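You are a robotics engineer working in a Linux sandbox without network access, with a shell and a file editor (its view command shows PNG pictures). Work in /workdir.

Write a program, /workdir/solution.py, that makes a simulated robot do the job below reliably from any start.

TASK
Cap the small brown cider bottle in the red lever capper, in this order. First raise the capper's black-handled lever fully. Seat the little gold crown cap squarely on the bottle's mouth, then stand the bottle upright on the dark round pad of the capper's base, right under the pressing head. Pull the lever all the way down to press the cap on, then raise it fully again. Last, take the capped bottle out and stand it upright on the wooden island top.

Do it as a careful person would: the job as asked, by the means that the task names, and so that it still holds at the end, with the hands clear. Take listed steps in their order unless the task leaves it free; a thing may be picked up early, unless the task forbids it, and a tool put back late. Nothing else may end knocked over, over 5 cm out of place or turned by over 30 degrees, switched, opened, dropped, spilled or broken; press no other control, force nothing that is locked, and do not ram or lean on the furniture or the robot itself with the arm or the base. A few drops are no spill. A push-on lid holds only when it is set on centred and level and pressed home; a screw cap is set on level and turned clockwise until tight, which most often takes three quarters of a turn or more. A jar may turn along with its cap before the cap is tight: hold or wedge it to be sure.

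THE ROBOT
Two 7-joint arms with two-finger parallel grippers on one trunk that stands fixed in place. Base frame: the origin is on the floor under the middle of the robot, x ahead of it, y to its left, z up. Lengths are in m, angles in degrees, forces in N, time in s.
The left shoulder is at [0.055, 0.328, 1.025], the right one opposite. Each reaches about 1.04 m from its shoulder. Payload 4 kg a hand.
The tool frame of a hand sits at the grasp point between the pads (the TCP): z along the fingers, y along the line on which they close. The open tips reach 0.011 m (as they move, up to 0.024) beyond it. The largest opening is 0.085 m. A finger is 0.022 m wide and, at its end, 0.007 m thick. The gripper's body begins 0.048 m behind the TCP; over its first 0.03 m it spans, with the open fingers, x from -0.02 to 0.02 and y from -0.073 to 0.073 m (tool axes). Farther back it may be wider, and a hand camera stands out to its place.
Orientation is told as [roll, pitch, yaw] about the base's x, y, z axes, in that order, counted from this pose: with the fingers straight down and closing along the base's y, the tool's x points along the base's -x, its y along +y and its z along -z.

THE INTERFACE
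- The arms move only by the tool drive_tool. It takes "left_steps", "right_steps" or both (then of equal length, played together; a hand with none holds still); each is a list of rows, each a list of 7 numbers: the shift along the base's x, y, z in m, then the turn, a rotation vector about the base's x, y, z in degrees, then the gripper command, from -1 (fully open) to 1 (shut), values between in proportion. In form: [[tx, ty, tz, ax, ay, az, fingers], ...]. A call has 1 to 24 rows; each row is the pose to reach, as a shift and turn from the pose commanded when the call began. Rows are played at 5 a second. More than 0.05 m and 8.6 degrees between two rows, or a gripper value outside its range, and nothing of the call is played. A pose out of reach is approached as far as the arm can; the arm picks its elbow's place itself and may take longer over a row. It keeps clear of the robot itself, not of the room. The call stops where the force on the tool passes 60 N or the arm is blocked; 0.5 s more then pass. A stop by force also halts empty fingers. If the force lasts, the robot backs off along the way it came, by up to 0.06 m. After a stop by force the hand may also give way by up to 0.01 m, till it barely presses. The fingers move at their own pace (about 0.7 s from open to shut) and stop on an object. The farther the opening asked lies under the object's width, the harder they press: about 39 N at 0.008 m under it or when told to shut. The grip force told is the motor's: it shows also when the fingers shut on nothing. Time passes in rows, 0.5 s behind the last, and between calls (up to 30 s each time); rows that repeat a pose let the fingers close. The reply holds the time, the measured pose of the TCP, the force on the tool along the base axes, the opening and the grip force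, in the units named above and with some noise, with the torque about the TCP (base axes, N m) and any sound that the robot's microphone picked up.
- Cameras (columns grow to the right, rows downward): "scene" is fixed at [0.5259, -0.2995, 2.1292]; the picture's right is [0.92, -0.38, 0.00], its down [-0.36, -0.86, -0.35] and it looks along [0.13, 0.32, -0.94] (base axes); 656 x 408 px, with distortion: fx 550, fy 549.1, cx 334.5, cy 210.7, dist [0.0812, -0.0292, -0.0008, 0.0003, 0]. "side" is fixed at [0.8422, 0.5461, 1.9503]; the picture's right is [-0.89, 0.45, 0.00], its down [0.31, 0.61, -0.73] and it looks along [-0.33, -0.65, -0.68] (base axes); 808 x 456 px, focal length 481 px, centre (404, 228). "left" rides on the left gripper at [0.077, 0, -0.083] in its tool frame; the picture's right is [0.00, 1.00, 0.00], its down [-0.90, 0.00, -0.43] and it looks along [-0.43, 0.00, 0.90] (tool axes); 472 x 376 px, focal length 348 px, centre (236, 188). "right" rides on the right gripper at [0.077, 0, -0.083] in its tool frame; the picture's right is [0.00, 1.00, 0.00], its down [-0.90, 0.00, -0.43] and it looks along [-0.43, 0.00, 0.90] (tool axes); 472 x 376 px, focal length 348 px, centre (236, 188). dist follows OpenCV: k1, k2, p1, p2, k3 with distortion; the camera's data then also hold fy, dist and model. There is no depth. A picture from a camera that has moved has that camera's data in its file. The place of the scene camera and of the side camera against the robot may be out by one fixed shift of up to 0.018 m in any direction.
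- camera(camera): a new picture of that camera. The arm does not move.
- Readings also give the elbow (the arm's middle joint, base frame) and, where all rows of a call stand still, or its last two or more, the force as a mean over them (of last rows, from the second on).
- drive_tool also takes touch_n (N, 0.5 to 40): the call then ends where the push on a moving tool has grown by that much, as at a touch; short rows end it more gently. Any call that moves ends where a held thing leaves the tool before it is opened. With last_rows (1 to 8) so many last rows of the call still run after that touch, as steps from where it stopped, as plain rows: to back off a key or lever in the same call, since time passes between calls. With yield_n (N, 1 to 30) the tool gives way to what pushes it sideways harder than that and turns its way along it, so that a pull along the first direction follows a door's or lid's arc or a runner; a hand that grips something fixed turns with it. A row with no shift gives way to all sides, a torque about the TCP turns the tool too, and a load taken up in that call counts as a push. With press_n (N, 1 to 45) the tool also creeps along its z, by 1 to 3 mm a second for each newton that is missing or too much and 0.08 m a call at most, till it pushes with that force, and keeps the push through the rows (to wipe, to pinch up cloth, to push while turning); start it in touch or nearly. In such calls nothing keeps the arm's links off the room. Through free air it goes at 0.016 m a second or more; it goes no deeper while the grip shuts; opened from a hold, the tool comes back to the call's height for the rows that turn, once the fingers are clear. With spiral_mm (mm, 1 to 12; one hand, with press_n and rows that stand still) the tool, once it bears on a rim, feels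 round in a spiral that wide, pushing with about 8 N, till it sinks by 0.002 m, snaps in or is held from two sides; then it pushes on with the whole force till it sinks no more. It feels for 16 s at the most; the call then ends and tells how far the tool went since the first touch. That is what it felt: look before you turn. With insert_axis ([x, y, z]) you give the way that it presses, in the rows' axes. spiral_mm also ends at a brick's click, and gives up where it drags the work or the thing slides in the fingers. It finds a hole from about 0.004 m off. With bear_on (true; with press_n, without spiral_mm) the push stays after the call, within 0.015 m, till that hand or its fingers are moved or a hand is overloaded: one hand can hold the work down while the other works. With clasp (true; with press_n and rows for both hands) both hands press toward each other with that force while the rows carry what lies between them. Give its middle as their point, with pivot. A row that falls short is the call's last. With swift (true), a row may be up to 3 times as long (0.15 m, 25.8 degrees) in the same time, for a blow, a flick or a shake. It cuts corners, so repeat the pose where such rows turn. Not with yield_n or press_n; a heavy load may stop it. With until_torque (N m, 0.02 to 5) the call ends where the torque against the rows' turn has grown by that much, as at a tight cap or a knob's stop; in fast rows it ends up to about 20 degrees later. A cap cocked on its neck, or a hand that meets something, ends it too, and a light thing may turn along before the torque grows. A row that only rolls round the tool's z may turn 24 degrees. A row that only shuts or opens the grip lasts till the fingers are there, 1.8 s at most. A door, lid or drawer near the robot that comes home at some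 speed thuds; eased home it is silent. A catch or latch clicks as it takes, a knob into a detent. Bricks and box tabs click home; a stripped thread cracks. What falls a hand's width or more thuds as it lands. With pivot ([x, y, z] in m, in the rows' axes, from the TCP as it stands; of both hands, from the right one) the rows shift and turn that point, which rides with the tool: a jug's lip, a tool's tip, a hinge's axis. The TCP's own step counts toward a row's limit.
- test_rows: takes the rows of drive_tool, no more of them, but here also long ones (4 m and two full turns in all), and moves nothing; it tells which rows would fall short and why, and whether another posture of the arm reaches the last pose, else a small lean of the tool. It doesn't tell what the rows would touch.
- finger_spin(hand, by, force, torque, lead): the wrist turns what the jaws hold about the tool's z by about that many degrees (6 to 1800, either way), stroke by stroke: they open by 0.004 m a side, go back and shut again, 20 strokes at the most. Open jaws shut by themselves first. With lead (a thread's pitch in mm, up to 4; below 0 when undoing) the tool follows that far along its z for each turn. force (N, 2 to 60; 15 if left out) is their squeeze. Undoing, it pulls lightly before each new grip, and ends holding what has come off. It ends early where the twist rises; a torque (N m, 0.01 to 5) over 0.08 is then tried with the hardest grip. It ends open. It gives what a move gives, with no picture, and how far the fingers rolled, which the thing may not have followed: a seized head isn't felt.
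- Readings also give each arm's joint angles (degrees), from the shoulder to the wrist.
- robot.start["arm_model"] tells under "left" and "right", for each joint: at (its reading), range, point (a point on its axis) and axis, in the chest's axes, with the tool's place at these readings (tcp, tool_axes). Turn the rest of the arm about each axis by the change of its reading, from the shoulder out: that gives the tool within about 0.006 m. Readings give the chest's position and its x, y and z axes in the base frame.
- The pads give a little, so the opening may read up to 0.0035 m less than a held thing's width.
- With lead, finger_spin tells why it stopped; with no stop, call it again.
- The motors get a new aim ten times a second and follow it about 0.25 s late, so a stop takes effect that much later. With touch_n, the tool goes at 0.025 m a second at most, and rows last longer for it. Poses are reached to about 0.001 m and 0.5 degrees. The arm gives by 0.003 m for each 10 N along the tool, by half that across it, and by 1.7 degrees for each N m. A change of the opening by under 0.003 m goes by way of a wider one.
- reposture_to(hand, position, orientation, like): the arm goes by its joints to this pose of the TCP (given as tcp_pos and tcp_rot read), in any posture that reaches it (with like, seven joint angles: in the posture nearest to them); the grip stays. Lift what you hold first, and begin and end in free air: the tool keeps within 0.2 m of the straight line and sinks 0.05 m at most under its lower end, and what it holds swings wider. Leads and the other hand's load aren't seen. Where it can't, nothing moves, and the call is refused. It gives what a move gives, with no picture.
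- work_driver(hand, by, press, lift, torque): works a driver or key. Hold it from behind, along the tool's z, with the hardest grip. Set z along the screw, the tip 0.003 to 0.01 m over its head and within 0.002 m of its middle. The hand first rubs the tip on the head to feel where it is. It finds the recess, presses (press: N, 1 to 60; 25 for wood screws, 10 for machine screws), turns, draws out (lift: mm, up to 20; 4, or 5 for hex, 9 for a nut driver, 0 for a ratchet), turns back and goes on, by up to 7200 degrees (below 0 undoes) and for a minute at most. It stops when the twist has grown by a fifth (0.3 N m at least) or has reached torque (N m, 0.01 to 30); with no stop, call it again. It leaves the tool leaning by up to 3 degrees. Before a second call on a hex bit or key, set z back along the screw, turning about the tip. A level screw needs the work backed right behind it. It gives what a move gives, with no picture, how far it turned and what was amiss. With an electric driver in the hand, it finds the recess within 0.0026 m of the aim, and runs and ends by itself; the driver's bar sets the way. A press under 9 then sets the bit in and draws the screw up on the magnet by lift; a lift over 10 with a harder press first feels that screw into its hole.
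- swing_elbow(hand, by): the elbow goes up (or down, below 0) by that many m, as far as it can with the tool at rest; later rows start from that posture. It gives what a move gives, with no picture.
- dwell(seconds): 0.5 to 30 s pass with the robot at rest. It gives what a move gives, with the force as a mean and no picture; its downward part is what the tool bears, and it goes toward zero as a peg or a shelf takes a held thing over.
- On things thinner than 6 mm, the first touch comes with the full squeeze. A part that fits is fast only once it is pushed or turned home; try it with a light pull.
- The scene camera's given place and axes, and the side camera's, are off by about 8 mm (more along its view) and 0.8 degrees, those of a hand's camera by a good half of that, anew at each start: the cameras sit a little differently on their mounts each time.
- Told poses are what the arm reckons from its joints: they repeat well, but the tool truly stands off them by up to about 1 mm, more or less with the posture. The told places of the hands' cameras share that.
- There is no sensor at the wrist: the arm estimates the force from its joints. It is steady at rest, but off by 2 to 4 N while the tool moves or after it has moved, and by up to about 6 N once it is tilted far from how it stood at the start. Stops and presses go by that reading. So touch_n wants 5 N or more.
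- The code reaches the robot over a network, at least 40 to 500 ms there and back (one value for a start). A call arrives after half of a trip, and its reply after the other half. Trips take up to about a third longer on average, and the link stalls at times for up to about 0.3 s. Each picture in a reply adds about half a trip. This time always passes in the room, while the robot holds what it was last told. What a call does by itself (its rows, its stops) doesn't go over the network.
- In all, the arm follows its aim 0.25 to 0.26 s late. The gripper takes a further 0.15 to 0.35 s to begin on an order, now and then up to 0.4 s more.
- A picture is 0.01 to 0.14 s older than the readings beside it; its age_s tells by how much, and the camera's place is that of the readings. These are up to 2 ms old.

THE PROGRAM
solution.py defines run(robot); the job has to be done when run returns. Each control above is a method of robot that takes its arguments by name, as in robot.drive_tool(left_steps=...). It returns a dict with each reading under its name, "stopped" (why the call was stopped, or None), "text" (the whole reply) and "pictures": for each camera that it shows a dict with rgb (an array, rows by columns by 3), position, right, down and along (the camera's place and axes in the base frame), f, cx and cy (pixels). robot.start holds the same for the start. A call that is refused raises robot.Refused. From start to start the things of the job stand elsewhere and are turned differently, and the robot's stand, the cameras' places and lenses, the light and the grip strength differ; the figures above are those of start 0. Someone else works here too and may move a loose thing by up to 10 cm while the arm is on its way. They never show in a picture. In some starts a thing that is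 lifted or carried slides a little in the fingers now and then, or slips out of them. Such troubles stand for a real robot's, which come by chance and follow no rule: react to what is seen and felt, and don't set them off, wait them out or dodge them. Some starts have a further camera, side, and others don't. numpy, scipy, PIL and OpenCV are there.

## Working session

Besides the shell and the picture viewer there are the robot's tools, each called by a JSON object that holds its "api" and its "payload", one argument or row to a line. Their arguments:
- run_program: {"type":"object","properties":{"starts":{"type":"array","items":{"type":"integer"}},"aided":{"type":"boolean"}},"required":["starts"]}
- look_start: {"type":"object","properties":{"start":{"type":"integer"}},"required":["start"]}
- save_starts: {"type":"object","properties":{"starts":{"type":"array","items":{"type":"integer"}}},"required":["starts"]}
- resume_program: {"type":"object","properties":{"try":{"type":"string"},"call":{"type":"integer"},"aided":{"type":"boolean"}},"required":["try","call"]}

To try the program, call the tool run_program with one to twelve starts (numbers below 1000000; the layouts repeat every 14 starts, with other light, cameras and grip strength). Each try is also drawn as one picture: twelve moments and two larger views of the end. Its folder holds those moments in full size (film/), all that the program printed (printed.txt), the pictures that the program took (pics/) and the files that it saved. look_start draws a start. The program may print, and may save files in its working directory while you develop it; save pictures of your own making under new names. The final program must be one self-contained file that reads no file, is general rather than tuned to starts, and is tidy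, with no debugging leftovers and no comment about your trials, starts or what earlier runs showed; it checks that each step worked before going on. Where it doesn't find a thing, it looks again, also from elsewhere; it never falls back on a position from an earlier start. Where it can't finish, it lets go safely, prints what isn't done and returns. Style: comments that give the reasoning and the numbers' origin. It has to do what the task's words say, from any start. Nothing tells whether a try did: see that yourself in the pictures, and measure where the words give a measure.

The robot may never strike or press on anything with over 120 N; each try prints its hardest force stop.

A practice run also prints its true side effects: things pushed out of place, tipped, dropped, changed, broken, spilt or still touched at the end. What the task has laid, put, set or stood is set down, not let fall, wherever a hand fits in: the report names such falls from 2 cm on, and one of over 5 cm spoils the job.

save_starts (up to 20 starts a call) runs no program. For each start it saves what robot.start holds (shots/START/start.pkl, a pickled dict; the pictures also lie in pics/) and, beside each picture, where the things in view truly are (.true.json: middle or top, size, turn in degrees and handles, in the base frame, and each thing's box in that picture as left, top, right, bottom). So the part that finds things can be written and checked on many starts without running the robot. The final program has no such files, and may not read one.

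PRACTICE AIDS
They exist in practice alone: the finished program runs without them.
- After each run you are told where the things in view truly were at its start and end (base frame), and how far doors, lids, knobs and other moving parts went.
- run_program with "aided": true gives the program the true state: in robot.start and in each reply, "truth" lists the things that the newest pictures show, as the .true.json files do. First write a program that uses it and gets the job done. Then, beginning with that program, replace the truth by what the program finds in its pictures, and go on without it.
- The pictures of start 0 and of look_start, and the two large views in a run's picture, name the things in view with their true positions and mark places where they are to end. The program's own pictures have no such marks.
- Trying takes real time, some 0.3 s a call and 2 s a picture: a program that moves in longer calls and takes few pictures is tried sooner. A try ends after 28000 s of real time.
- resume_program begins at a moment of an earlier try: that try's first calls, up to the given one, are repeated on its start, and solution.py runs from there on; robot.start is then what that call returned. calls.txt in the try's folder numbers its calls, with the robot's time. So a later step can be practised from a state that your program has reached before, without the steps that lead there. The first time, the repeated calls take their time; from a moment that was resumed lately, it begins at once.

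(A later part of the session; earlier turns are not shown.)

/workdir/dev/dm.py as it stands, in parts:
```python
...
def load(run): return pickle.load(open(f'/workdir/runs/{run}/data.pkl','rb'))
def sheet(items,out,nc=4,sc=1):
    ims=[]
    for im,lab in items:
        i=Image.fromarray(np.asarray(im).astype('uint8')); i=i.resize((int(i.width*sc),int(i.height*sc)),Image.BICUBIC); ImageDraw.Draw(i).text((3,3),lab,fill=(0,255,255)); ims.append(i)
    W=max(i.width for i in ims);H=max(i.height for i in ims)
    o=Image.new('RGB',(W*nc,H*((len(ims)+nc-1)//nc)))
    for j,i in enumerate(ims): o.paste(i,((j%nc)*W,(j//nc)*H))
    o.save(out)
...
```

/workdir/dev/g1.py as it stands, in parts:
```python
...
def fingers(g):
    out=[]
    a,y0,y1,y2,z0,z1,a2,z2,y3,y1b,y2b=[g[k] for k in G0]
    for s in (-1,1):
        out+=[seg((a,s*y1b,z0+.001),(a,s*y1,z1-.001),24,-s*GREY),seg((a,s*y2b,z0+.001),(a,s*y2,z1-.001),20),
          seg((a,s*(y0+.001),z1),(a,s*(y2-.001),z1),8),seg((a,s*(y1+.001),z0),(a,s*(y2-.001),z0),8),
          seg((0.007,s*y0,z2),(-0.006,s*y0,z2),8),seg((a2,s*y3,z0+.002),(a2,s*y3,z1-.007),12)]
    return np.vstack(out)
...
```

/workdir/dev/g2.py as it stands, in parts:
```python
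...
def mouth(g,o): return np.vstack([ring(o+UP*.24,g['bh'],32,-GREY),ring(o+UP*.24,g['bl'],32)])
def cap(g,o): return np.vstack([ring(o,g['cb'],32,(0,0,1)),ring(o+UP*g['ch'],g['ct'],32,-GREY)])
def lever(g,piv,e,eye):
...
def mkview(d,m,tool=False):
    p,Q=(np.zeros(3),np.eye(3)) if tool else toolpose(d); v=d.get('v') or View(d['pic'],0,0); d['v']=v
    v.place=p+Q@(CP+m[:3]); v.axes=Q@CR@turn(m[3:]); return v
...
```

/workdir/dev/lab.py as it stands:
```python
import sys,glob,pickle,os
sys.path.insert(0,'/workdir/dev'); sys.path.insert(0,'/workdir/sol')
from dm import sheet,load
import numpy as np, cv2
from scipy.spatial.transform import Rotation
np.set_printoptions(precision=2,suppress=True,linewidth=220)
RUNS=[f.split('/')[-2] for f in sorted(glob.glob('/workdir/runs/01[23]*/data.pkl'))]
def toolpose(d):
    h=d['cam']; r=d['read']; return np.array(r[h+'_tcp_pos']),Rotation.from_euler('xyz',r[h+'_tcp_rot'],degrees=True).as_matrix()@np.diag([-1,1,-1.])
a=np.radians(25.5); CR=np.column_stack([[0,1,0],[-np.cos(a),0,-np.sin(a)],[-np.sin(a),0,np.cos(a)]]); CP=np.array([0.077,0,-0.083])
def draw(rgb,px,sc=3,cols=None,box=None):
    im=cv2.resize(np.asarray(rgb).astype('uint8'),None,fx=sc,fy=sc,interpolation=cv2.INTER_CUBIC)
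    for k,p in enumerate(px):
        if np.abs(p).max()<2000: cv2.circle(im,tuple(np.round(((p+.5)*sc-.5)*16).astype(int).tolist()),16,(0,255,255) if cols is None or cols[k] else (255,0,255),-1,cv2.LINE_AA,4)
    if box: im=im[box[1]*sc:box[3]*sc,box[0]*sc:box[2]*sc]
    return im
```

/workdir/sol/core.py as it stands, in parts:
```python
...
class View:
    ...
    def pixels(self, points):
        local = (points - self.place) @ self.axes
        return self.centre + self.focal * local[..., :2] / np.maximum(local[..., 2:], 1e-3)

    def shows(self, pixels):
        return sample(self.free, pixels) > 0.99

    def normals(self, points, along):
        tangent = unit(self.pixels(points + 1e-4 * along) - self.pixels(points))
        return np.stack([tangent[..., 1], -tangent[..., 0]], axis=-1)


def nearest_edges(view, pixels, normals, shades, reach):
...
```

View /tmp/sa.png

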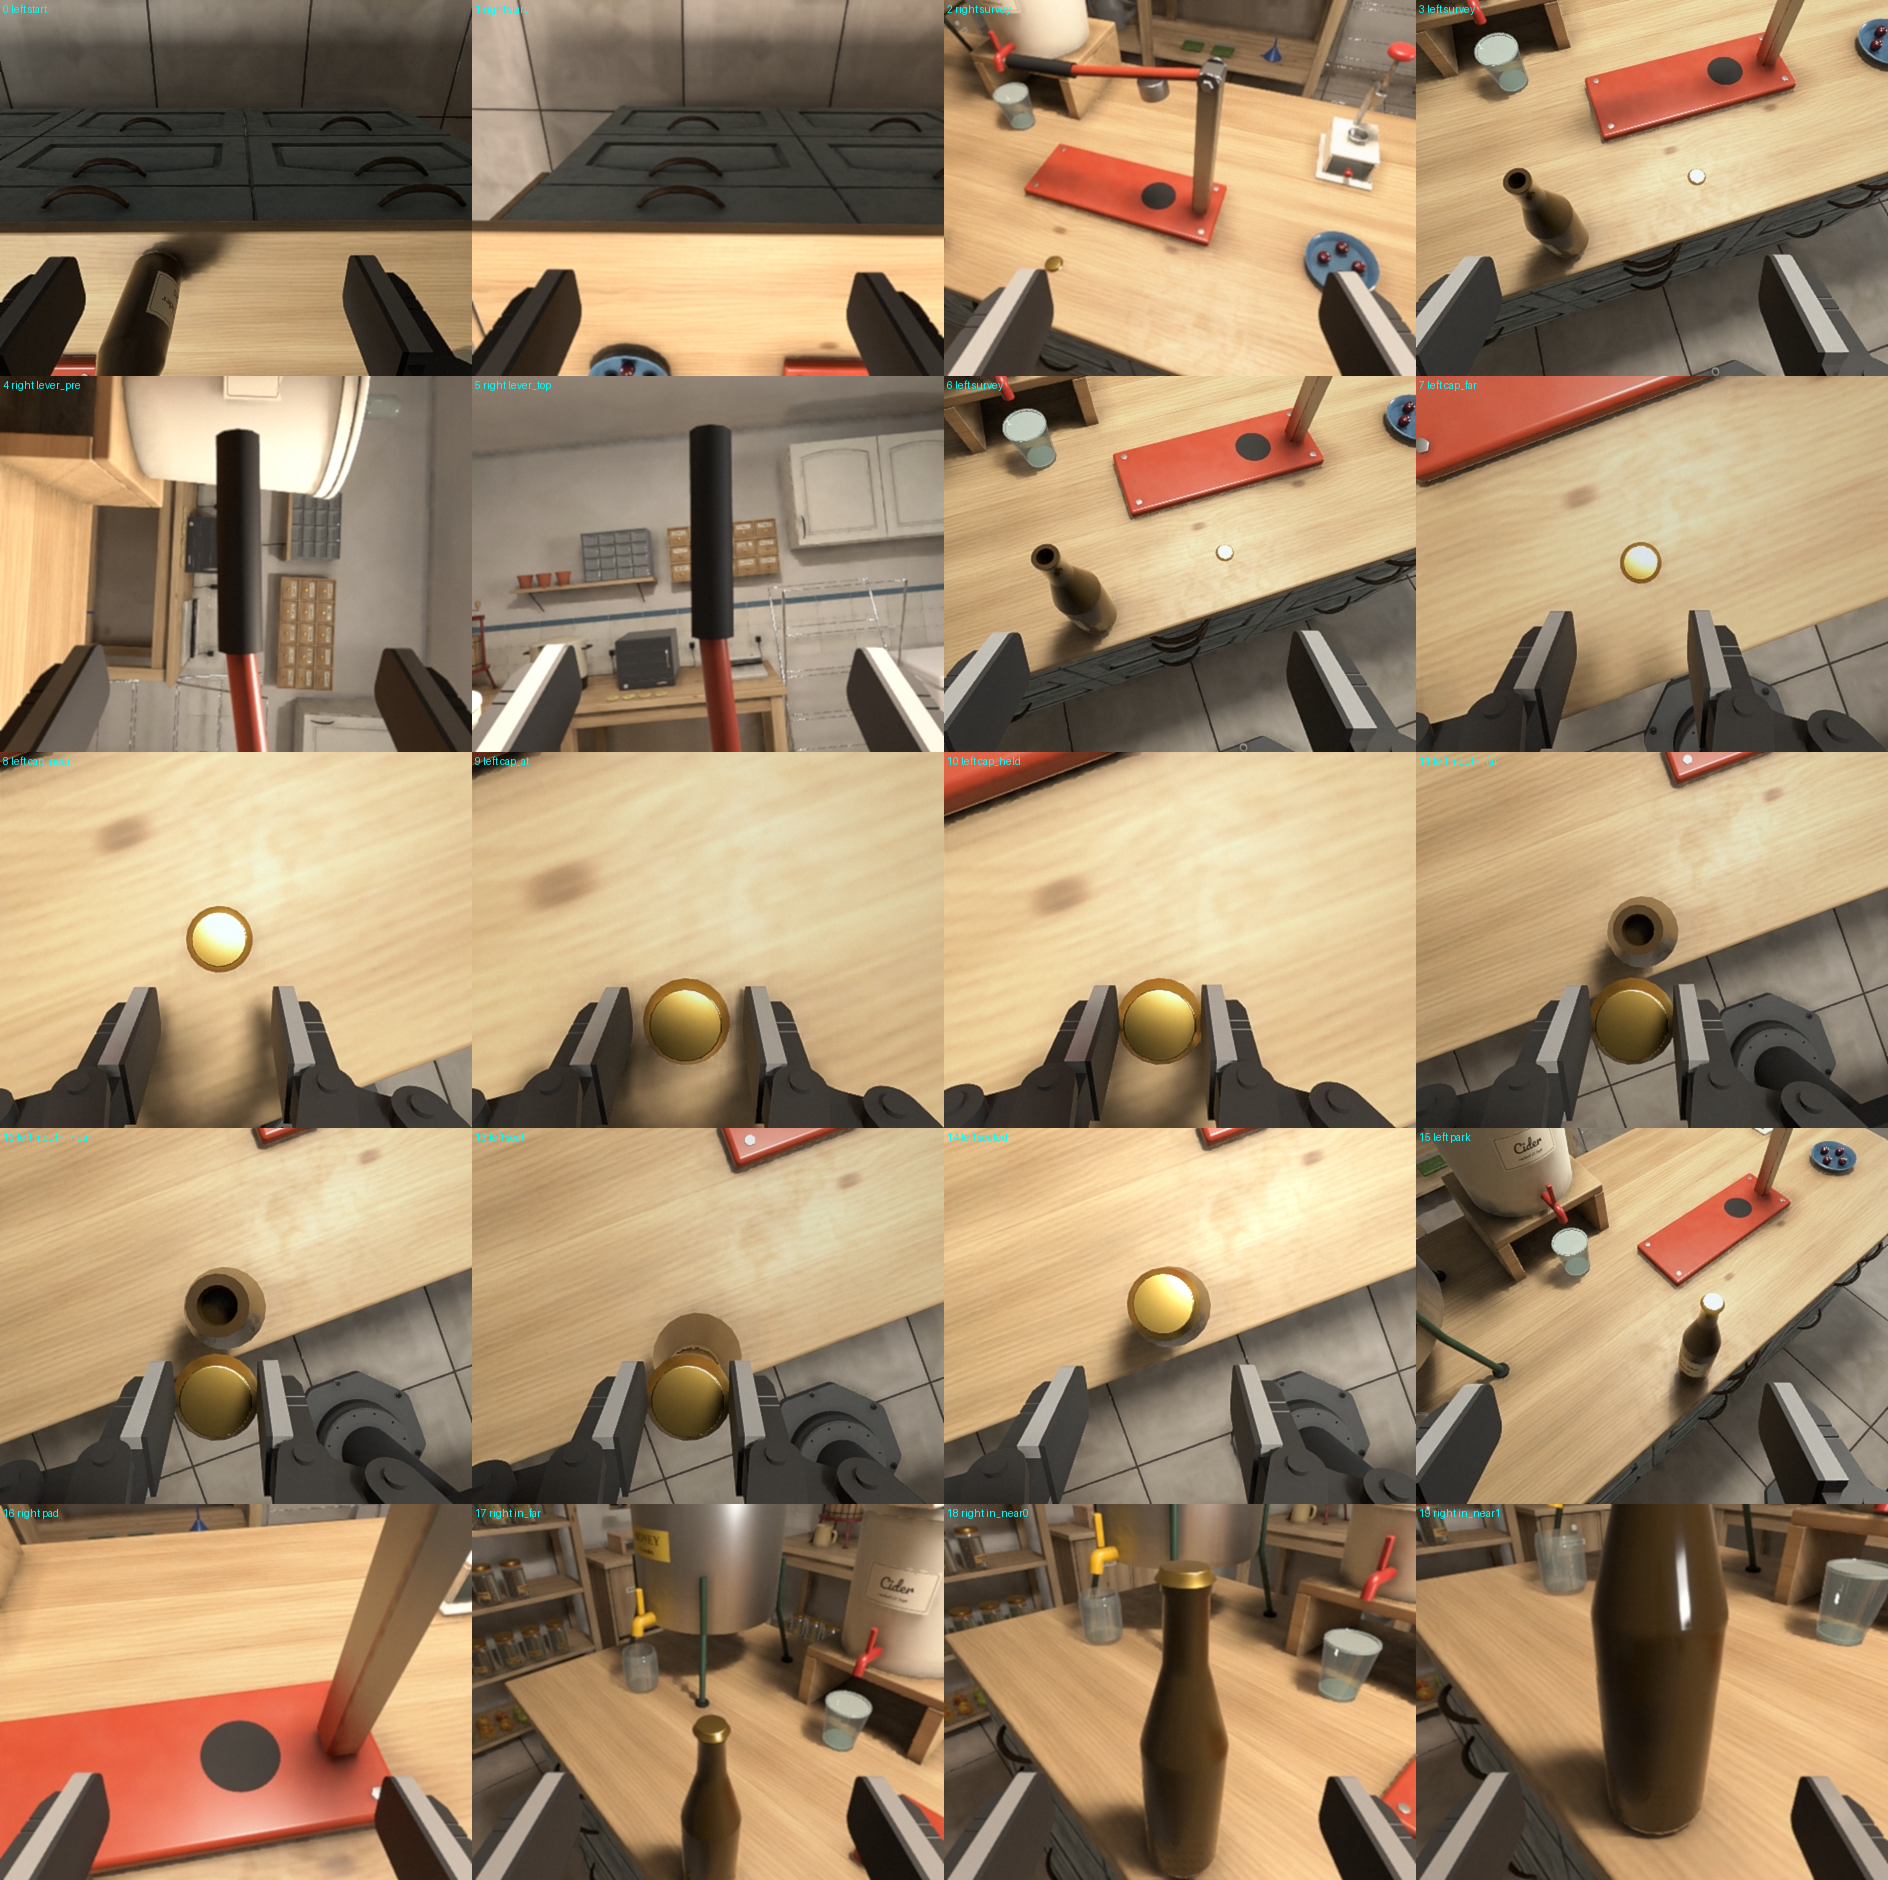

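View /tmp/s.png

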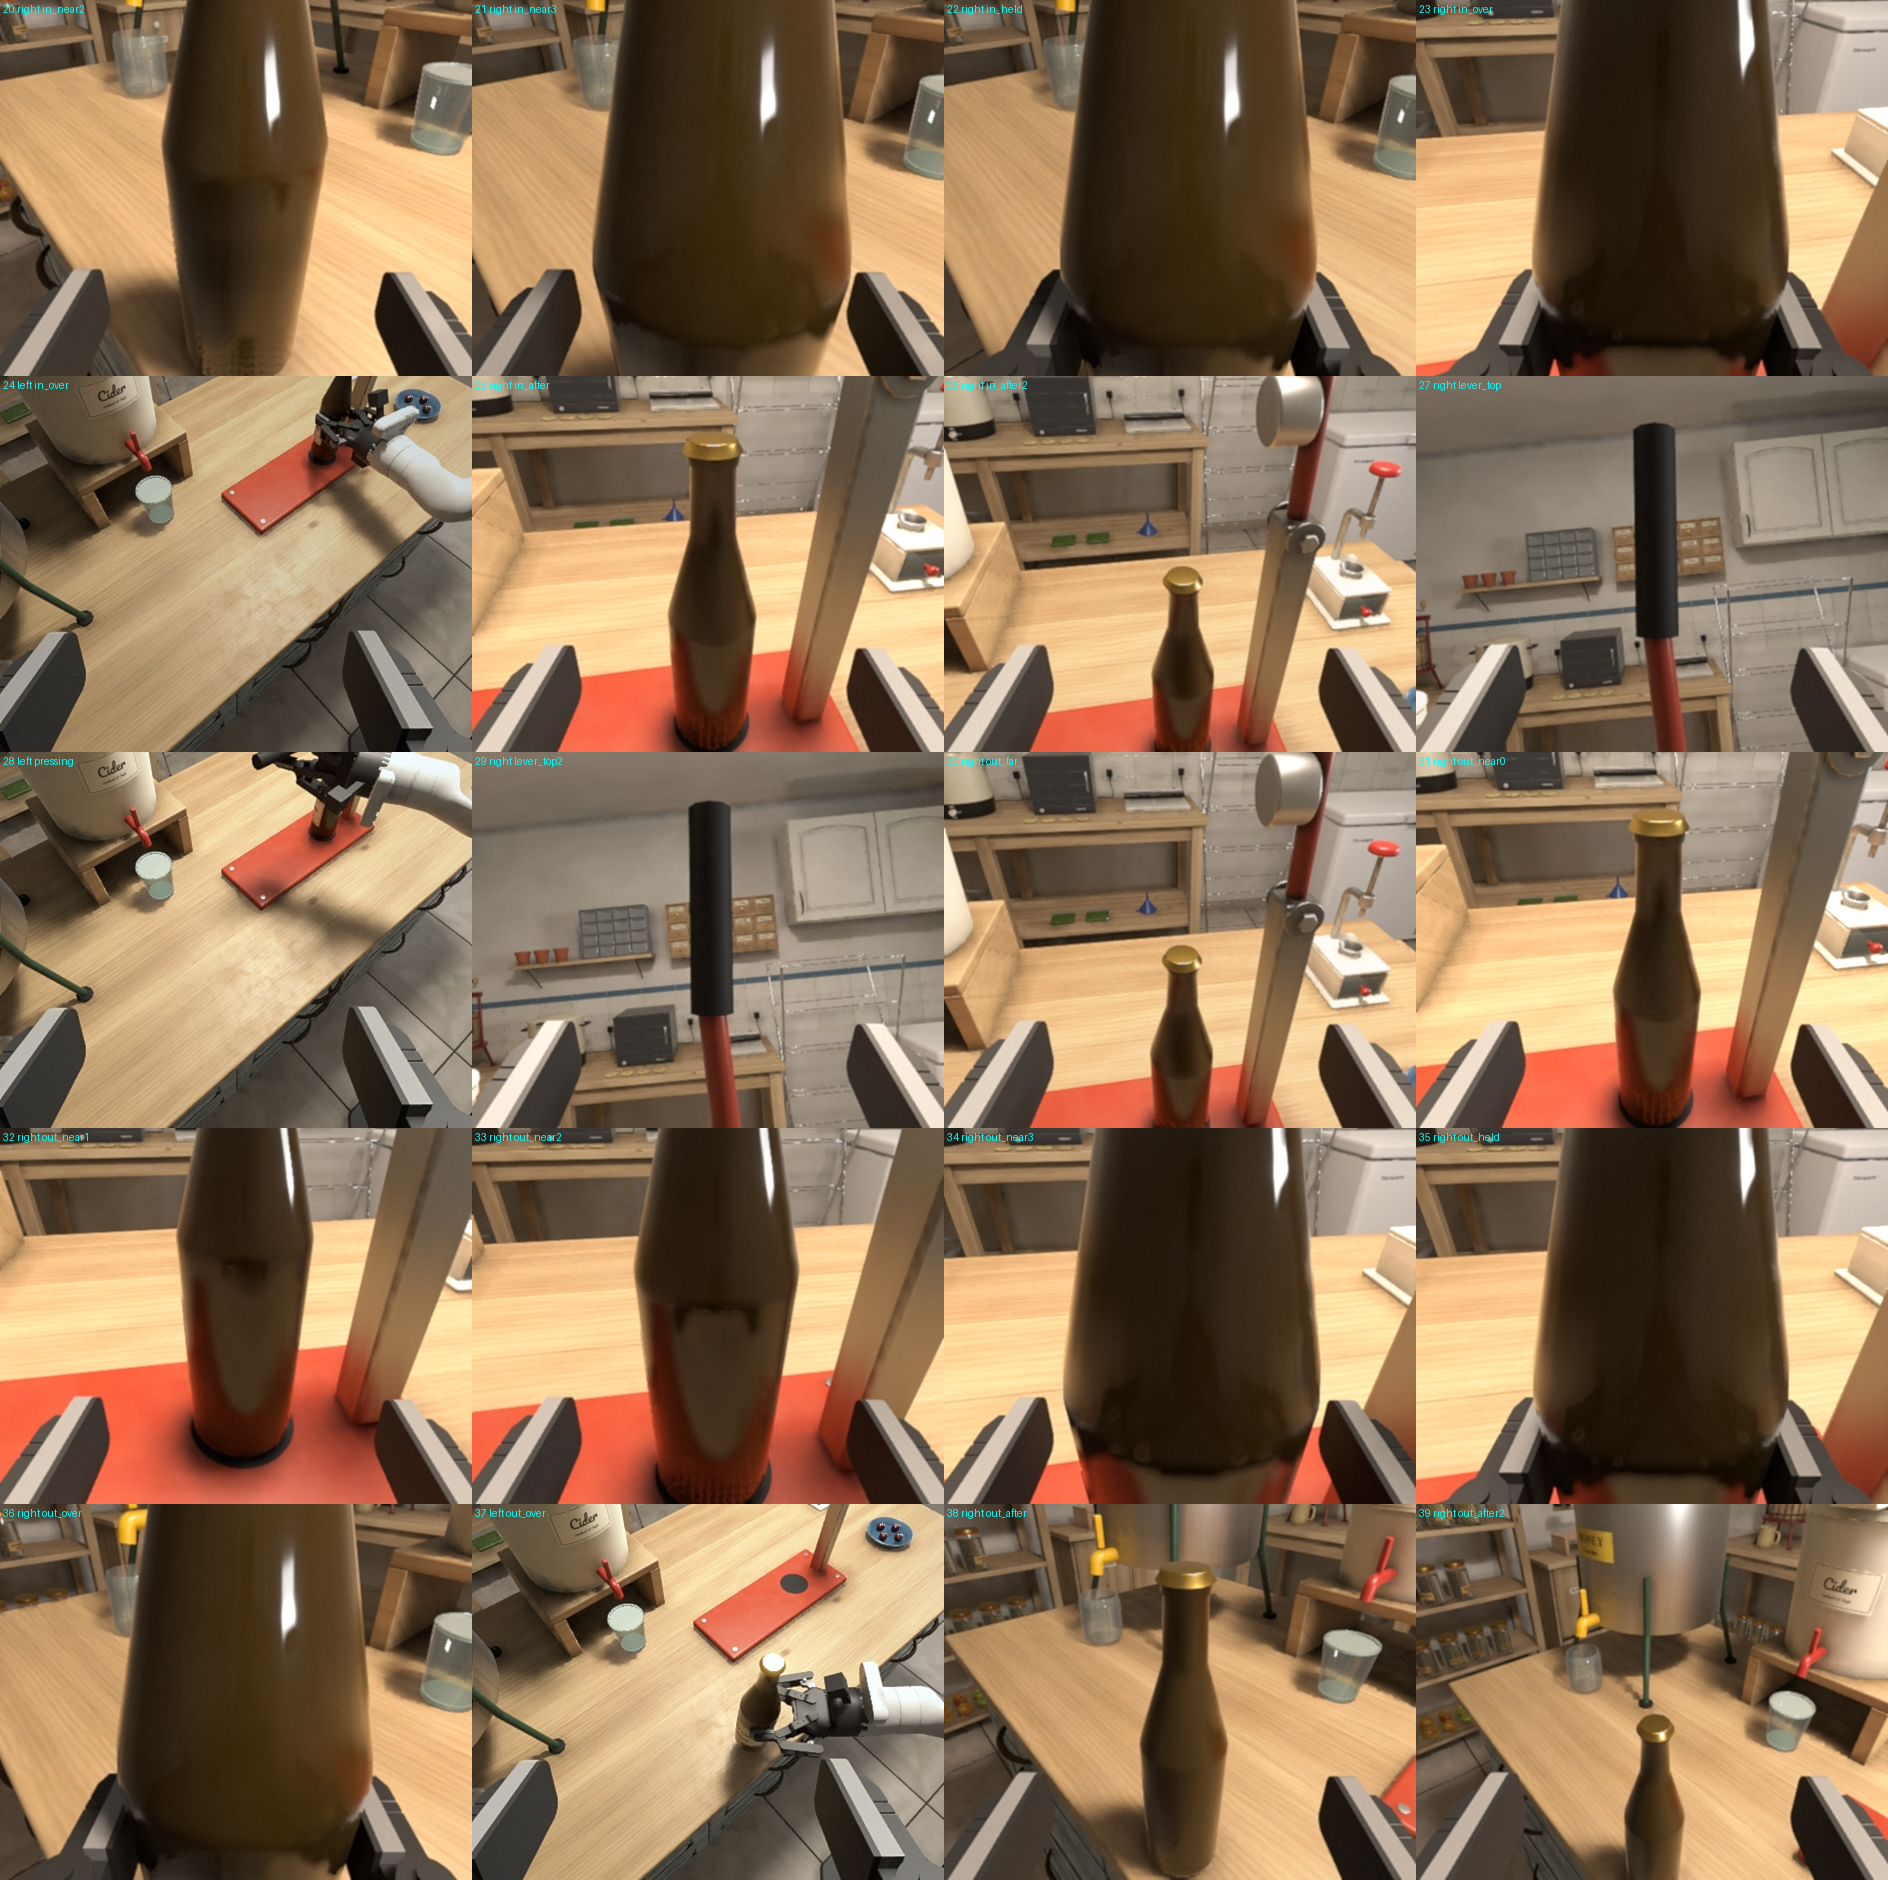

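```bash
cd /workdir/dev && sed -i "s/ring(o,g\['cb'\],32,(0,0,1)),ring(o+UP\*g\['ch'\],g\['ct'\],32,-GREY)/ring(o,g['cb'],32,(0,0,-1)),ring(o+UP*g['ch'],g['ct'],32,GREY)/" g2.py && time python g2.py && cat > g3.py <<'E'
from g2 import *
g,M=pickle.load(open('g2.pkl','rb'))
P=g1.fingers(g); E=[]
for run in RUNS:
    D=load(run)
    for h in ('left','right'):
        ds=[d for d in D if d['cam']==h and d['tag'] in ('survey','lever_pre','lever_top','park')][:3]
        for nd in (1,3):
            m=M[run,h].copy(); m[3:]=0
            for reach in (4,3,2,1.5,1.5,1.5):
                H=np.diag(np.array([.005]*3+[.0055]*3)**-2); b=-H@m
                for d in ds[:nd]:
                    v=mkview(d,m,True); px=v.pixels(P[:,:3]); n=v.normals(P[:,:3],P[:,3:6]); off,st=nearest_edges(v,px,n,P[:,6:],reach)
                    sig=.2; w=(v.shows(px)&(st>2.5))/(1+(off/(sig*max(1,reach/1.5)**2))**2)/sig**2/nd
                    J=np.column_stack([((mkview(d,m+1e-5*e,True).pixels(P[:,:3])-px)*n).sum(1)/1e-5 for e in np.eye(6)])
                    H=H+J.T@(J*w[:,None]); b=b+J.T@(w*off)
                m=m+np.linalg.solve(H,b)
            e=m-M[run,h]; E.append(np.r_[e[:3]*1e3,np.degrees(e[3:])])
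        print(run,h,E[-2],E[-1],np.degrees(M[run,h][3:]))
E=np.array(E); print(E[::2].mean(0),E[::2].std(0),E[1::2].std(0)); print(np.sqrt(np.diag(np.linalg.inv(H)))*[1e3,1e3,1e3,57,57,57])
E
python g3.py
```

```text
{'survey': 0.26, 'cap_far': 0.7, 'cap_near': 0.84, 'mouth_far': 0.75, 'mouth_near': 0.96, 'fing': 0.08, 'lever_pre': 0.59, 'lever_top': 0.73, 'pad': 0.28, 'in_far': 0.39, 'in_near0': 0.72, 'in_near1': 0.81, 'out_near0': 0.68, 'park': 0.25}
{'a': 11.0, 'y0': 42.5, 'y1': 44.0, 'y2': 49.12, 'z0': -26.39, 'z1': 7.83, 'a2': -10.94, 'z2': 10.9, 'y3': 42.59, 'y1b': 44.0, 'y2b': 49.11, 'pw': 69.45, 'pl': 188.9, 'pz': 16.44, 'pwb': 67.83, 'plb': 189.1, 'pzb': 11.93, 'pc': 154.68, 'pr': 33.25, 'padz': 20.36, 'br': 30.43, 'bs': 129.72, 'bn': 193.48, 'bnr': 12.6, 'bl': 13.63, 'bh': 8.65, 'cb': 15.96, 'ct': 12.6, 'ch': 3.77, 'rr': 7.4, 'hr': 11.47, 'h0': 204.6, 'h1': 315.17, 'k0': -5.28, 'k1': 3.88, 'r0': -0.51, 'r1': -5.36}
mean [-0.8  -0.23  1.49 -0.04 -0.09  0.06] sd [3.59 3.21 5.6  0.32 0.24 0.31]
012_start109 left [-0.14 -0.05 -0.1   0.11  0.02 -0.01] [-0.17 -0.07 -0.1   0.13  0.03 -0.02] [-0.3  -0.36 -0.17]
012_start109 right [ 1.4  -0.63 -0.03 -0.13  0.19 -1.1 ] [ 1.54 -0.26  0.27 -0.27 -0.03 -1.11] [-0.64 -0.32  0.47]
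012_start119 left [ 0.19  0.19  0.2  -0.16 -0.1   0.02] [ 0.21  0.16  0.22 -0.17 -0.08  0.01] [ 0.27 -0.26 -0.09]
012_start119 right [-0.06 -0.07 -0.05  0.04  0.03 -0.01] [-0.1  -0.14 -0.04  0.06  0.05 -0.03] [-0.21 -0.14  0.1 ]
012_start122 left [ 0.05  0.13  0.04 -0.04 -0.06  0.03] [ 0.05  0.14  0.03 -0.04 -0.06  0.03] [-0.36 -0.19 -0.2 ]
012_start122 right [ 0.07  0.16  0.06 -0.06 -0.07  0.03] [ 0.08  0.1  -0.01 -0.05 -0.04  0.03] [-0.12  0.02 -0.35]
013_start140 left [ 0.01  0.03  0.01 -0.01 -0.01  0.  ] [ 0.05 -0.04  0.01 -0.03  0.02 -0.01] [ 0.05  0.07 -0.08]
013_start140 right [-0.12  0.25 -0.05  0.08 -0.11  0.04] [-0.14  0.22 -0.01  0.08 -0.09  0.03] [ 0.28  0.11 -0.04]
013_start141 left [-2.57  2.47 -0.09  1.06 -0.8   0.18] [-1.56  1.6   0.22  0.53 -0.45  0.16] [ 0.28 -0.49  0.61]
013_start141 right [ 1.66  0.85  0.59 -0.59 -0.46 -0.66] [ 1.57  0.91  0.61 -0.56 -0.5  -0.64] [-0.61 -0.31  0.25]
013_start142 left [-0.11  0.09 -0.09  0.1  -0.04  0.02] [-0.04  0.02 -0.05  0.05 -0.01 -0.  ] [ 0.16 -0.21  0.05]
013_start142 right [ 0.21  0.73  0.22 -0.2  -0.32  0.14] [ 0.13  0.52  0.18 -0.15 -0.23  0.09] [0.14 0.28 0.43]
013_start143 left [ 0.06  0.11  0.07 -0.06 -0.05  0.02] [ 0.08  0.06  0.08 -0.07 -0.03  0.01] [-0.23  0.19  0.25]
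013_start143 right [-0.05  0.21  0.04  0.06 -0.03  0.14] [-0.13 -0.    0.06  0.1   0.04  0.05] [-0.56 -0.48 -0.46]
013_start144 left [ 0.04  0.17  0.01 -0.02 -0.07  0.03] [ 0.16  0.08 -0.06 -0.05 -0.03  0.03] [-0.37 -0.28 -0.27]
013_start144 right [ 0.08  0.78  0.13 -0.09 -0.33  0.14] [ 0.07  0.88 -0.02 -0.04 -0.38  0.14] [ 0.04  0.49 -0.22]
013_start145 left [-0.11  0.41 -0.12  0.1  -0.18  0.07] [-0.07  0.37 -0.07  0.06 -0.17  0.06] [-0.37  0.27  0.05]
013_start145 right [ 0.08  0.18  0.06 -0.06 -0.07  0.03] [ 0.17  0.26  0.16 -0.15 -0.11  0.05] [ 0.6  -0.15 -0.24]
013_start146 left [-0.03 -0.24 -0.03  0.02  0.12 -0.03] [-0.03 -0.25 -0.03  0.03  0.13 -0.04] [0.01 0.17 0.35]
013_start146 right [-0.03  0.13 -0.02  0.02 -0.06  0.02] [-0.15  0.05 -0.05  0.09 -0.03  0.01] [-0.05 -0.03  0.27]
013_start149 left [ 0.04  0.13  0.03 -0.03 -0.05  0.02] [ 0.06  0.1   0.04 -0.04 -0.04  0.02] [-0.23 -0.04  0.29]
013_start149 right [ 0.03  0.14  0.03 -0.02 -0.06  0.02] [ 0.01  0.1  -0.02  0.   -0.05  0.02] [ 0.35 -0.1   0.07]
013_start152 left [-0.19 -0.07 -0.14  0.15  0.03 -0.01] [-0.15 -0.19 -0.12  0.12  0.08 -0.05] [ 0.36 -0.09  0.79]
013_start152 right [-0.01 -0.02 -0.01  0.01  0.01 -0.  ] [-0.02 -0.04  0.03  0.    0.01 -0.01] [ 0.21 -0.32 -0.21]
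013_start153 left [-0.02  0.26 -0.03  0.02 -0.11  0.05] [-0.    0.17  0.01  0.   -0.07  0.03] [ 0.19 -0.05 -0.28]
013_start153 right [-0.09  0.06 -0.07  0.08 -0.02  0.01] [-0.16  0.03 -0.07  0.12 -0.01  0.01] [-0.03 -0.07  0.08]
[ 0.01  0.25  0.03  0.01 -0.1  -0.03] [0.67 0.53 0.14 0.25 0.19 0.26] [0.54 0.4  0.15 0.18 0.15 0.25]
[0.05 0.1  0.04 0.04 0.05 0.02]
real	0m25.477s
user	0m46.719s
sys	0m0.643s
```

```bash
cd /workdir/dev && cat > t.py <<'E'
from g2 import *
g,M=pickle.load(open('g2.pkl','rb')); P=g1.fingers(g); it=[]
for run,h in (('012_start109','right'),('013_start141','left'),('013_start141','right'),('013_start144','right')):
    d=[d for d in load(run) if d['cam']==h and d['tag']=='survey'][0]; v=mkview(d,M[run,h],True); print(M[run,h][:3]*1e3)
    it.append((draw(v.rgb,v.pixels(P[:,:3]),3,box=(0,220,472,376)),run+h))
sheet(it,'/tmp/s1.png',1)
E
python t.py
```

```text
[-1.54  1.71 10.03]
[1.45 2.47 2.65]
[-3.06 -0.72  8.59]
[ 1.33  4.6  -5.54]
```

View /tmp/s1.png

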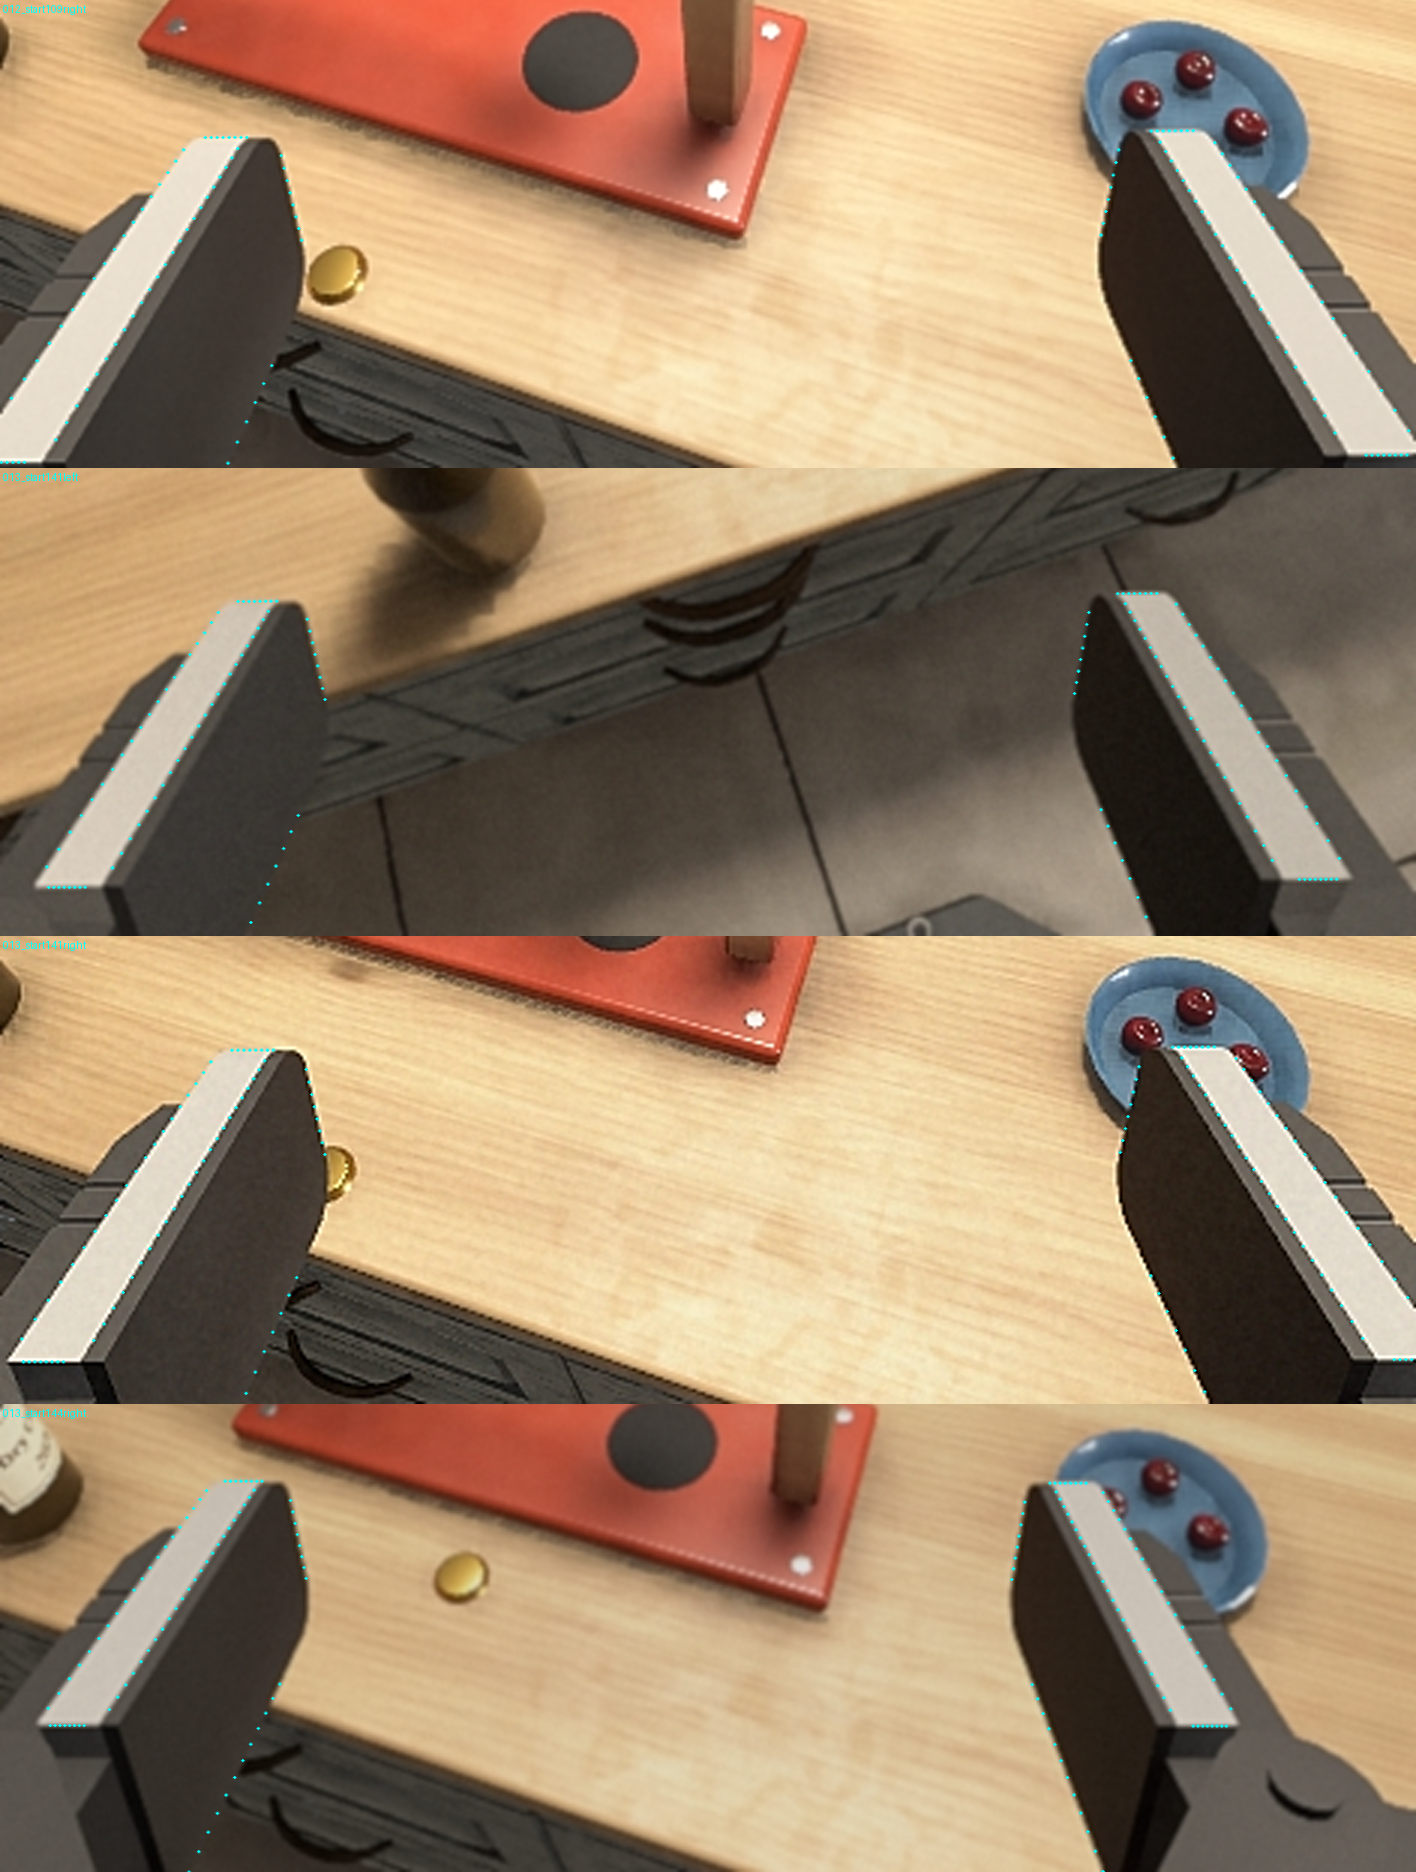

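```bash
cd /workdir/dev && cat > t.py <<'E'
from g2 import *
g,M=pickle.load(open('g2.pkl','rb')); it=[]
for run in ('013_start143','013_start141','012_start119'):
  D=load(run)
  for h,tag in (('left','survey'),('left','cap_near'),('left','cap_held'),('left','seated'),('right','in_near0'),('right','out_near0')):
    d=[d for d in D if d['cam']==h and d['tag']==tag][-1]; v=mkview(d,M[run,h]); c=np.array(d['truth']['crown cap']['centre']); px=v.pixels(c); r=int(v.focal*0.026/np.linalg.norm(c-v.place))
    im=cv2.getRectSubPix(v.rgb.astype('uint8'),(2*r,2*r),tuple(px.astype(float))); it.append((cv2.resize(im,(310,310),interpolation=cv2.INTER_CUBIC),tag))
    if run=='013_start143': print(tag,d['truth']['crown cap'],d['truth']['small cider bottle mouth'])
sheet(it,'/tmp/s1.png',6)
E
python t.py
```

```text
survey {'name': 'crown cap', 'centre': [0.619, 0.015, 0.863], 'size': [0.031, 0.029, 0.006], 'yaw': -151.0, 'tilt': 0, 'foot_top_z': [0.86, 0.866]} {'name': 'small cider bottle mouth', 'top': [0.578, 0.247, 1.1], 'size': [0.036, 0.036], 'yaw': -179.0}
cap_near {'name': 'crown cap', 'centre': [0.619, 0.015, 0.863], 'size': [0.031, 0.029, 0.006], 'yaw': -151.0, 'tilt': 0, 'foot_top_z': [0.86, 0.866]} {'name': 'small cider bottle mouth', 'top': [0.578, 0.247, 1.1], 'size': [0.036, 0.036], 'yaw': -179.0}
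cap_held {'name': 'crown cap', 'centre': [0.619, 0.014, 0.893], 'size': [0.031, 0.029, 0.006], 'yaw': -151.0, 'tilt': 0, 'foot_top_z': [0.89, 0.896]} {'name': 'small cider bottle mouth', 'top': [0.578, 0.247, 1.1], 'size': [0.036, 0.036], 'yaw': -179.0}
seated {'name': 'crown cap', 'centre': [0.577, 0.247, 1.103], 'size': [0.031, 0.029, 0.006], 'yaw': -151.0, 'tilt': 0, 'foot_top_z': [1.1, 1.106]} {'name': 'small cider bottle mouth', 'top': [0.578, 0.247, 1.1], 'size': [0.036, 0.036], 'yaw': -179.0}
in_near0 {'name': 'crown cap', 'centre': [0.577, 0.247, 1.103], 'size': [0.031, 0.029, 0.006], 'yaw': -151.0, 'tilt': 0, 'foot_top_z': [1.1, 1.106]} {'name': 'small cider bottle mouth', 'top': [0.578, 0.247, 1.1], 'size': [0.036, 0.036], 'yaw': -179.0}
out_near0 {'name': 'crown cap', 'centre': [0.802, -0.109, 1.123], 'size': [0.031, 0.029, 0.006], 'yaw': 152.0, 'tilt': 0, 'foot_top_z': [1.12, 1.126]} {'name': 'small cider bottle mouth', 'top': [0.802, -0.109, 1.12], 'size': [0.036, 0.036], 'yaw': 124.0}
```

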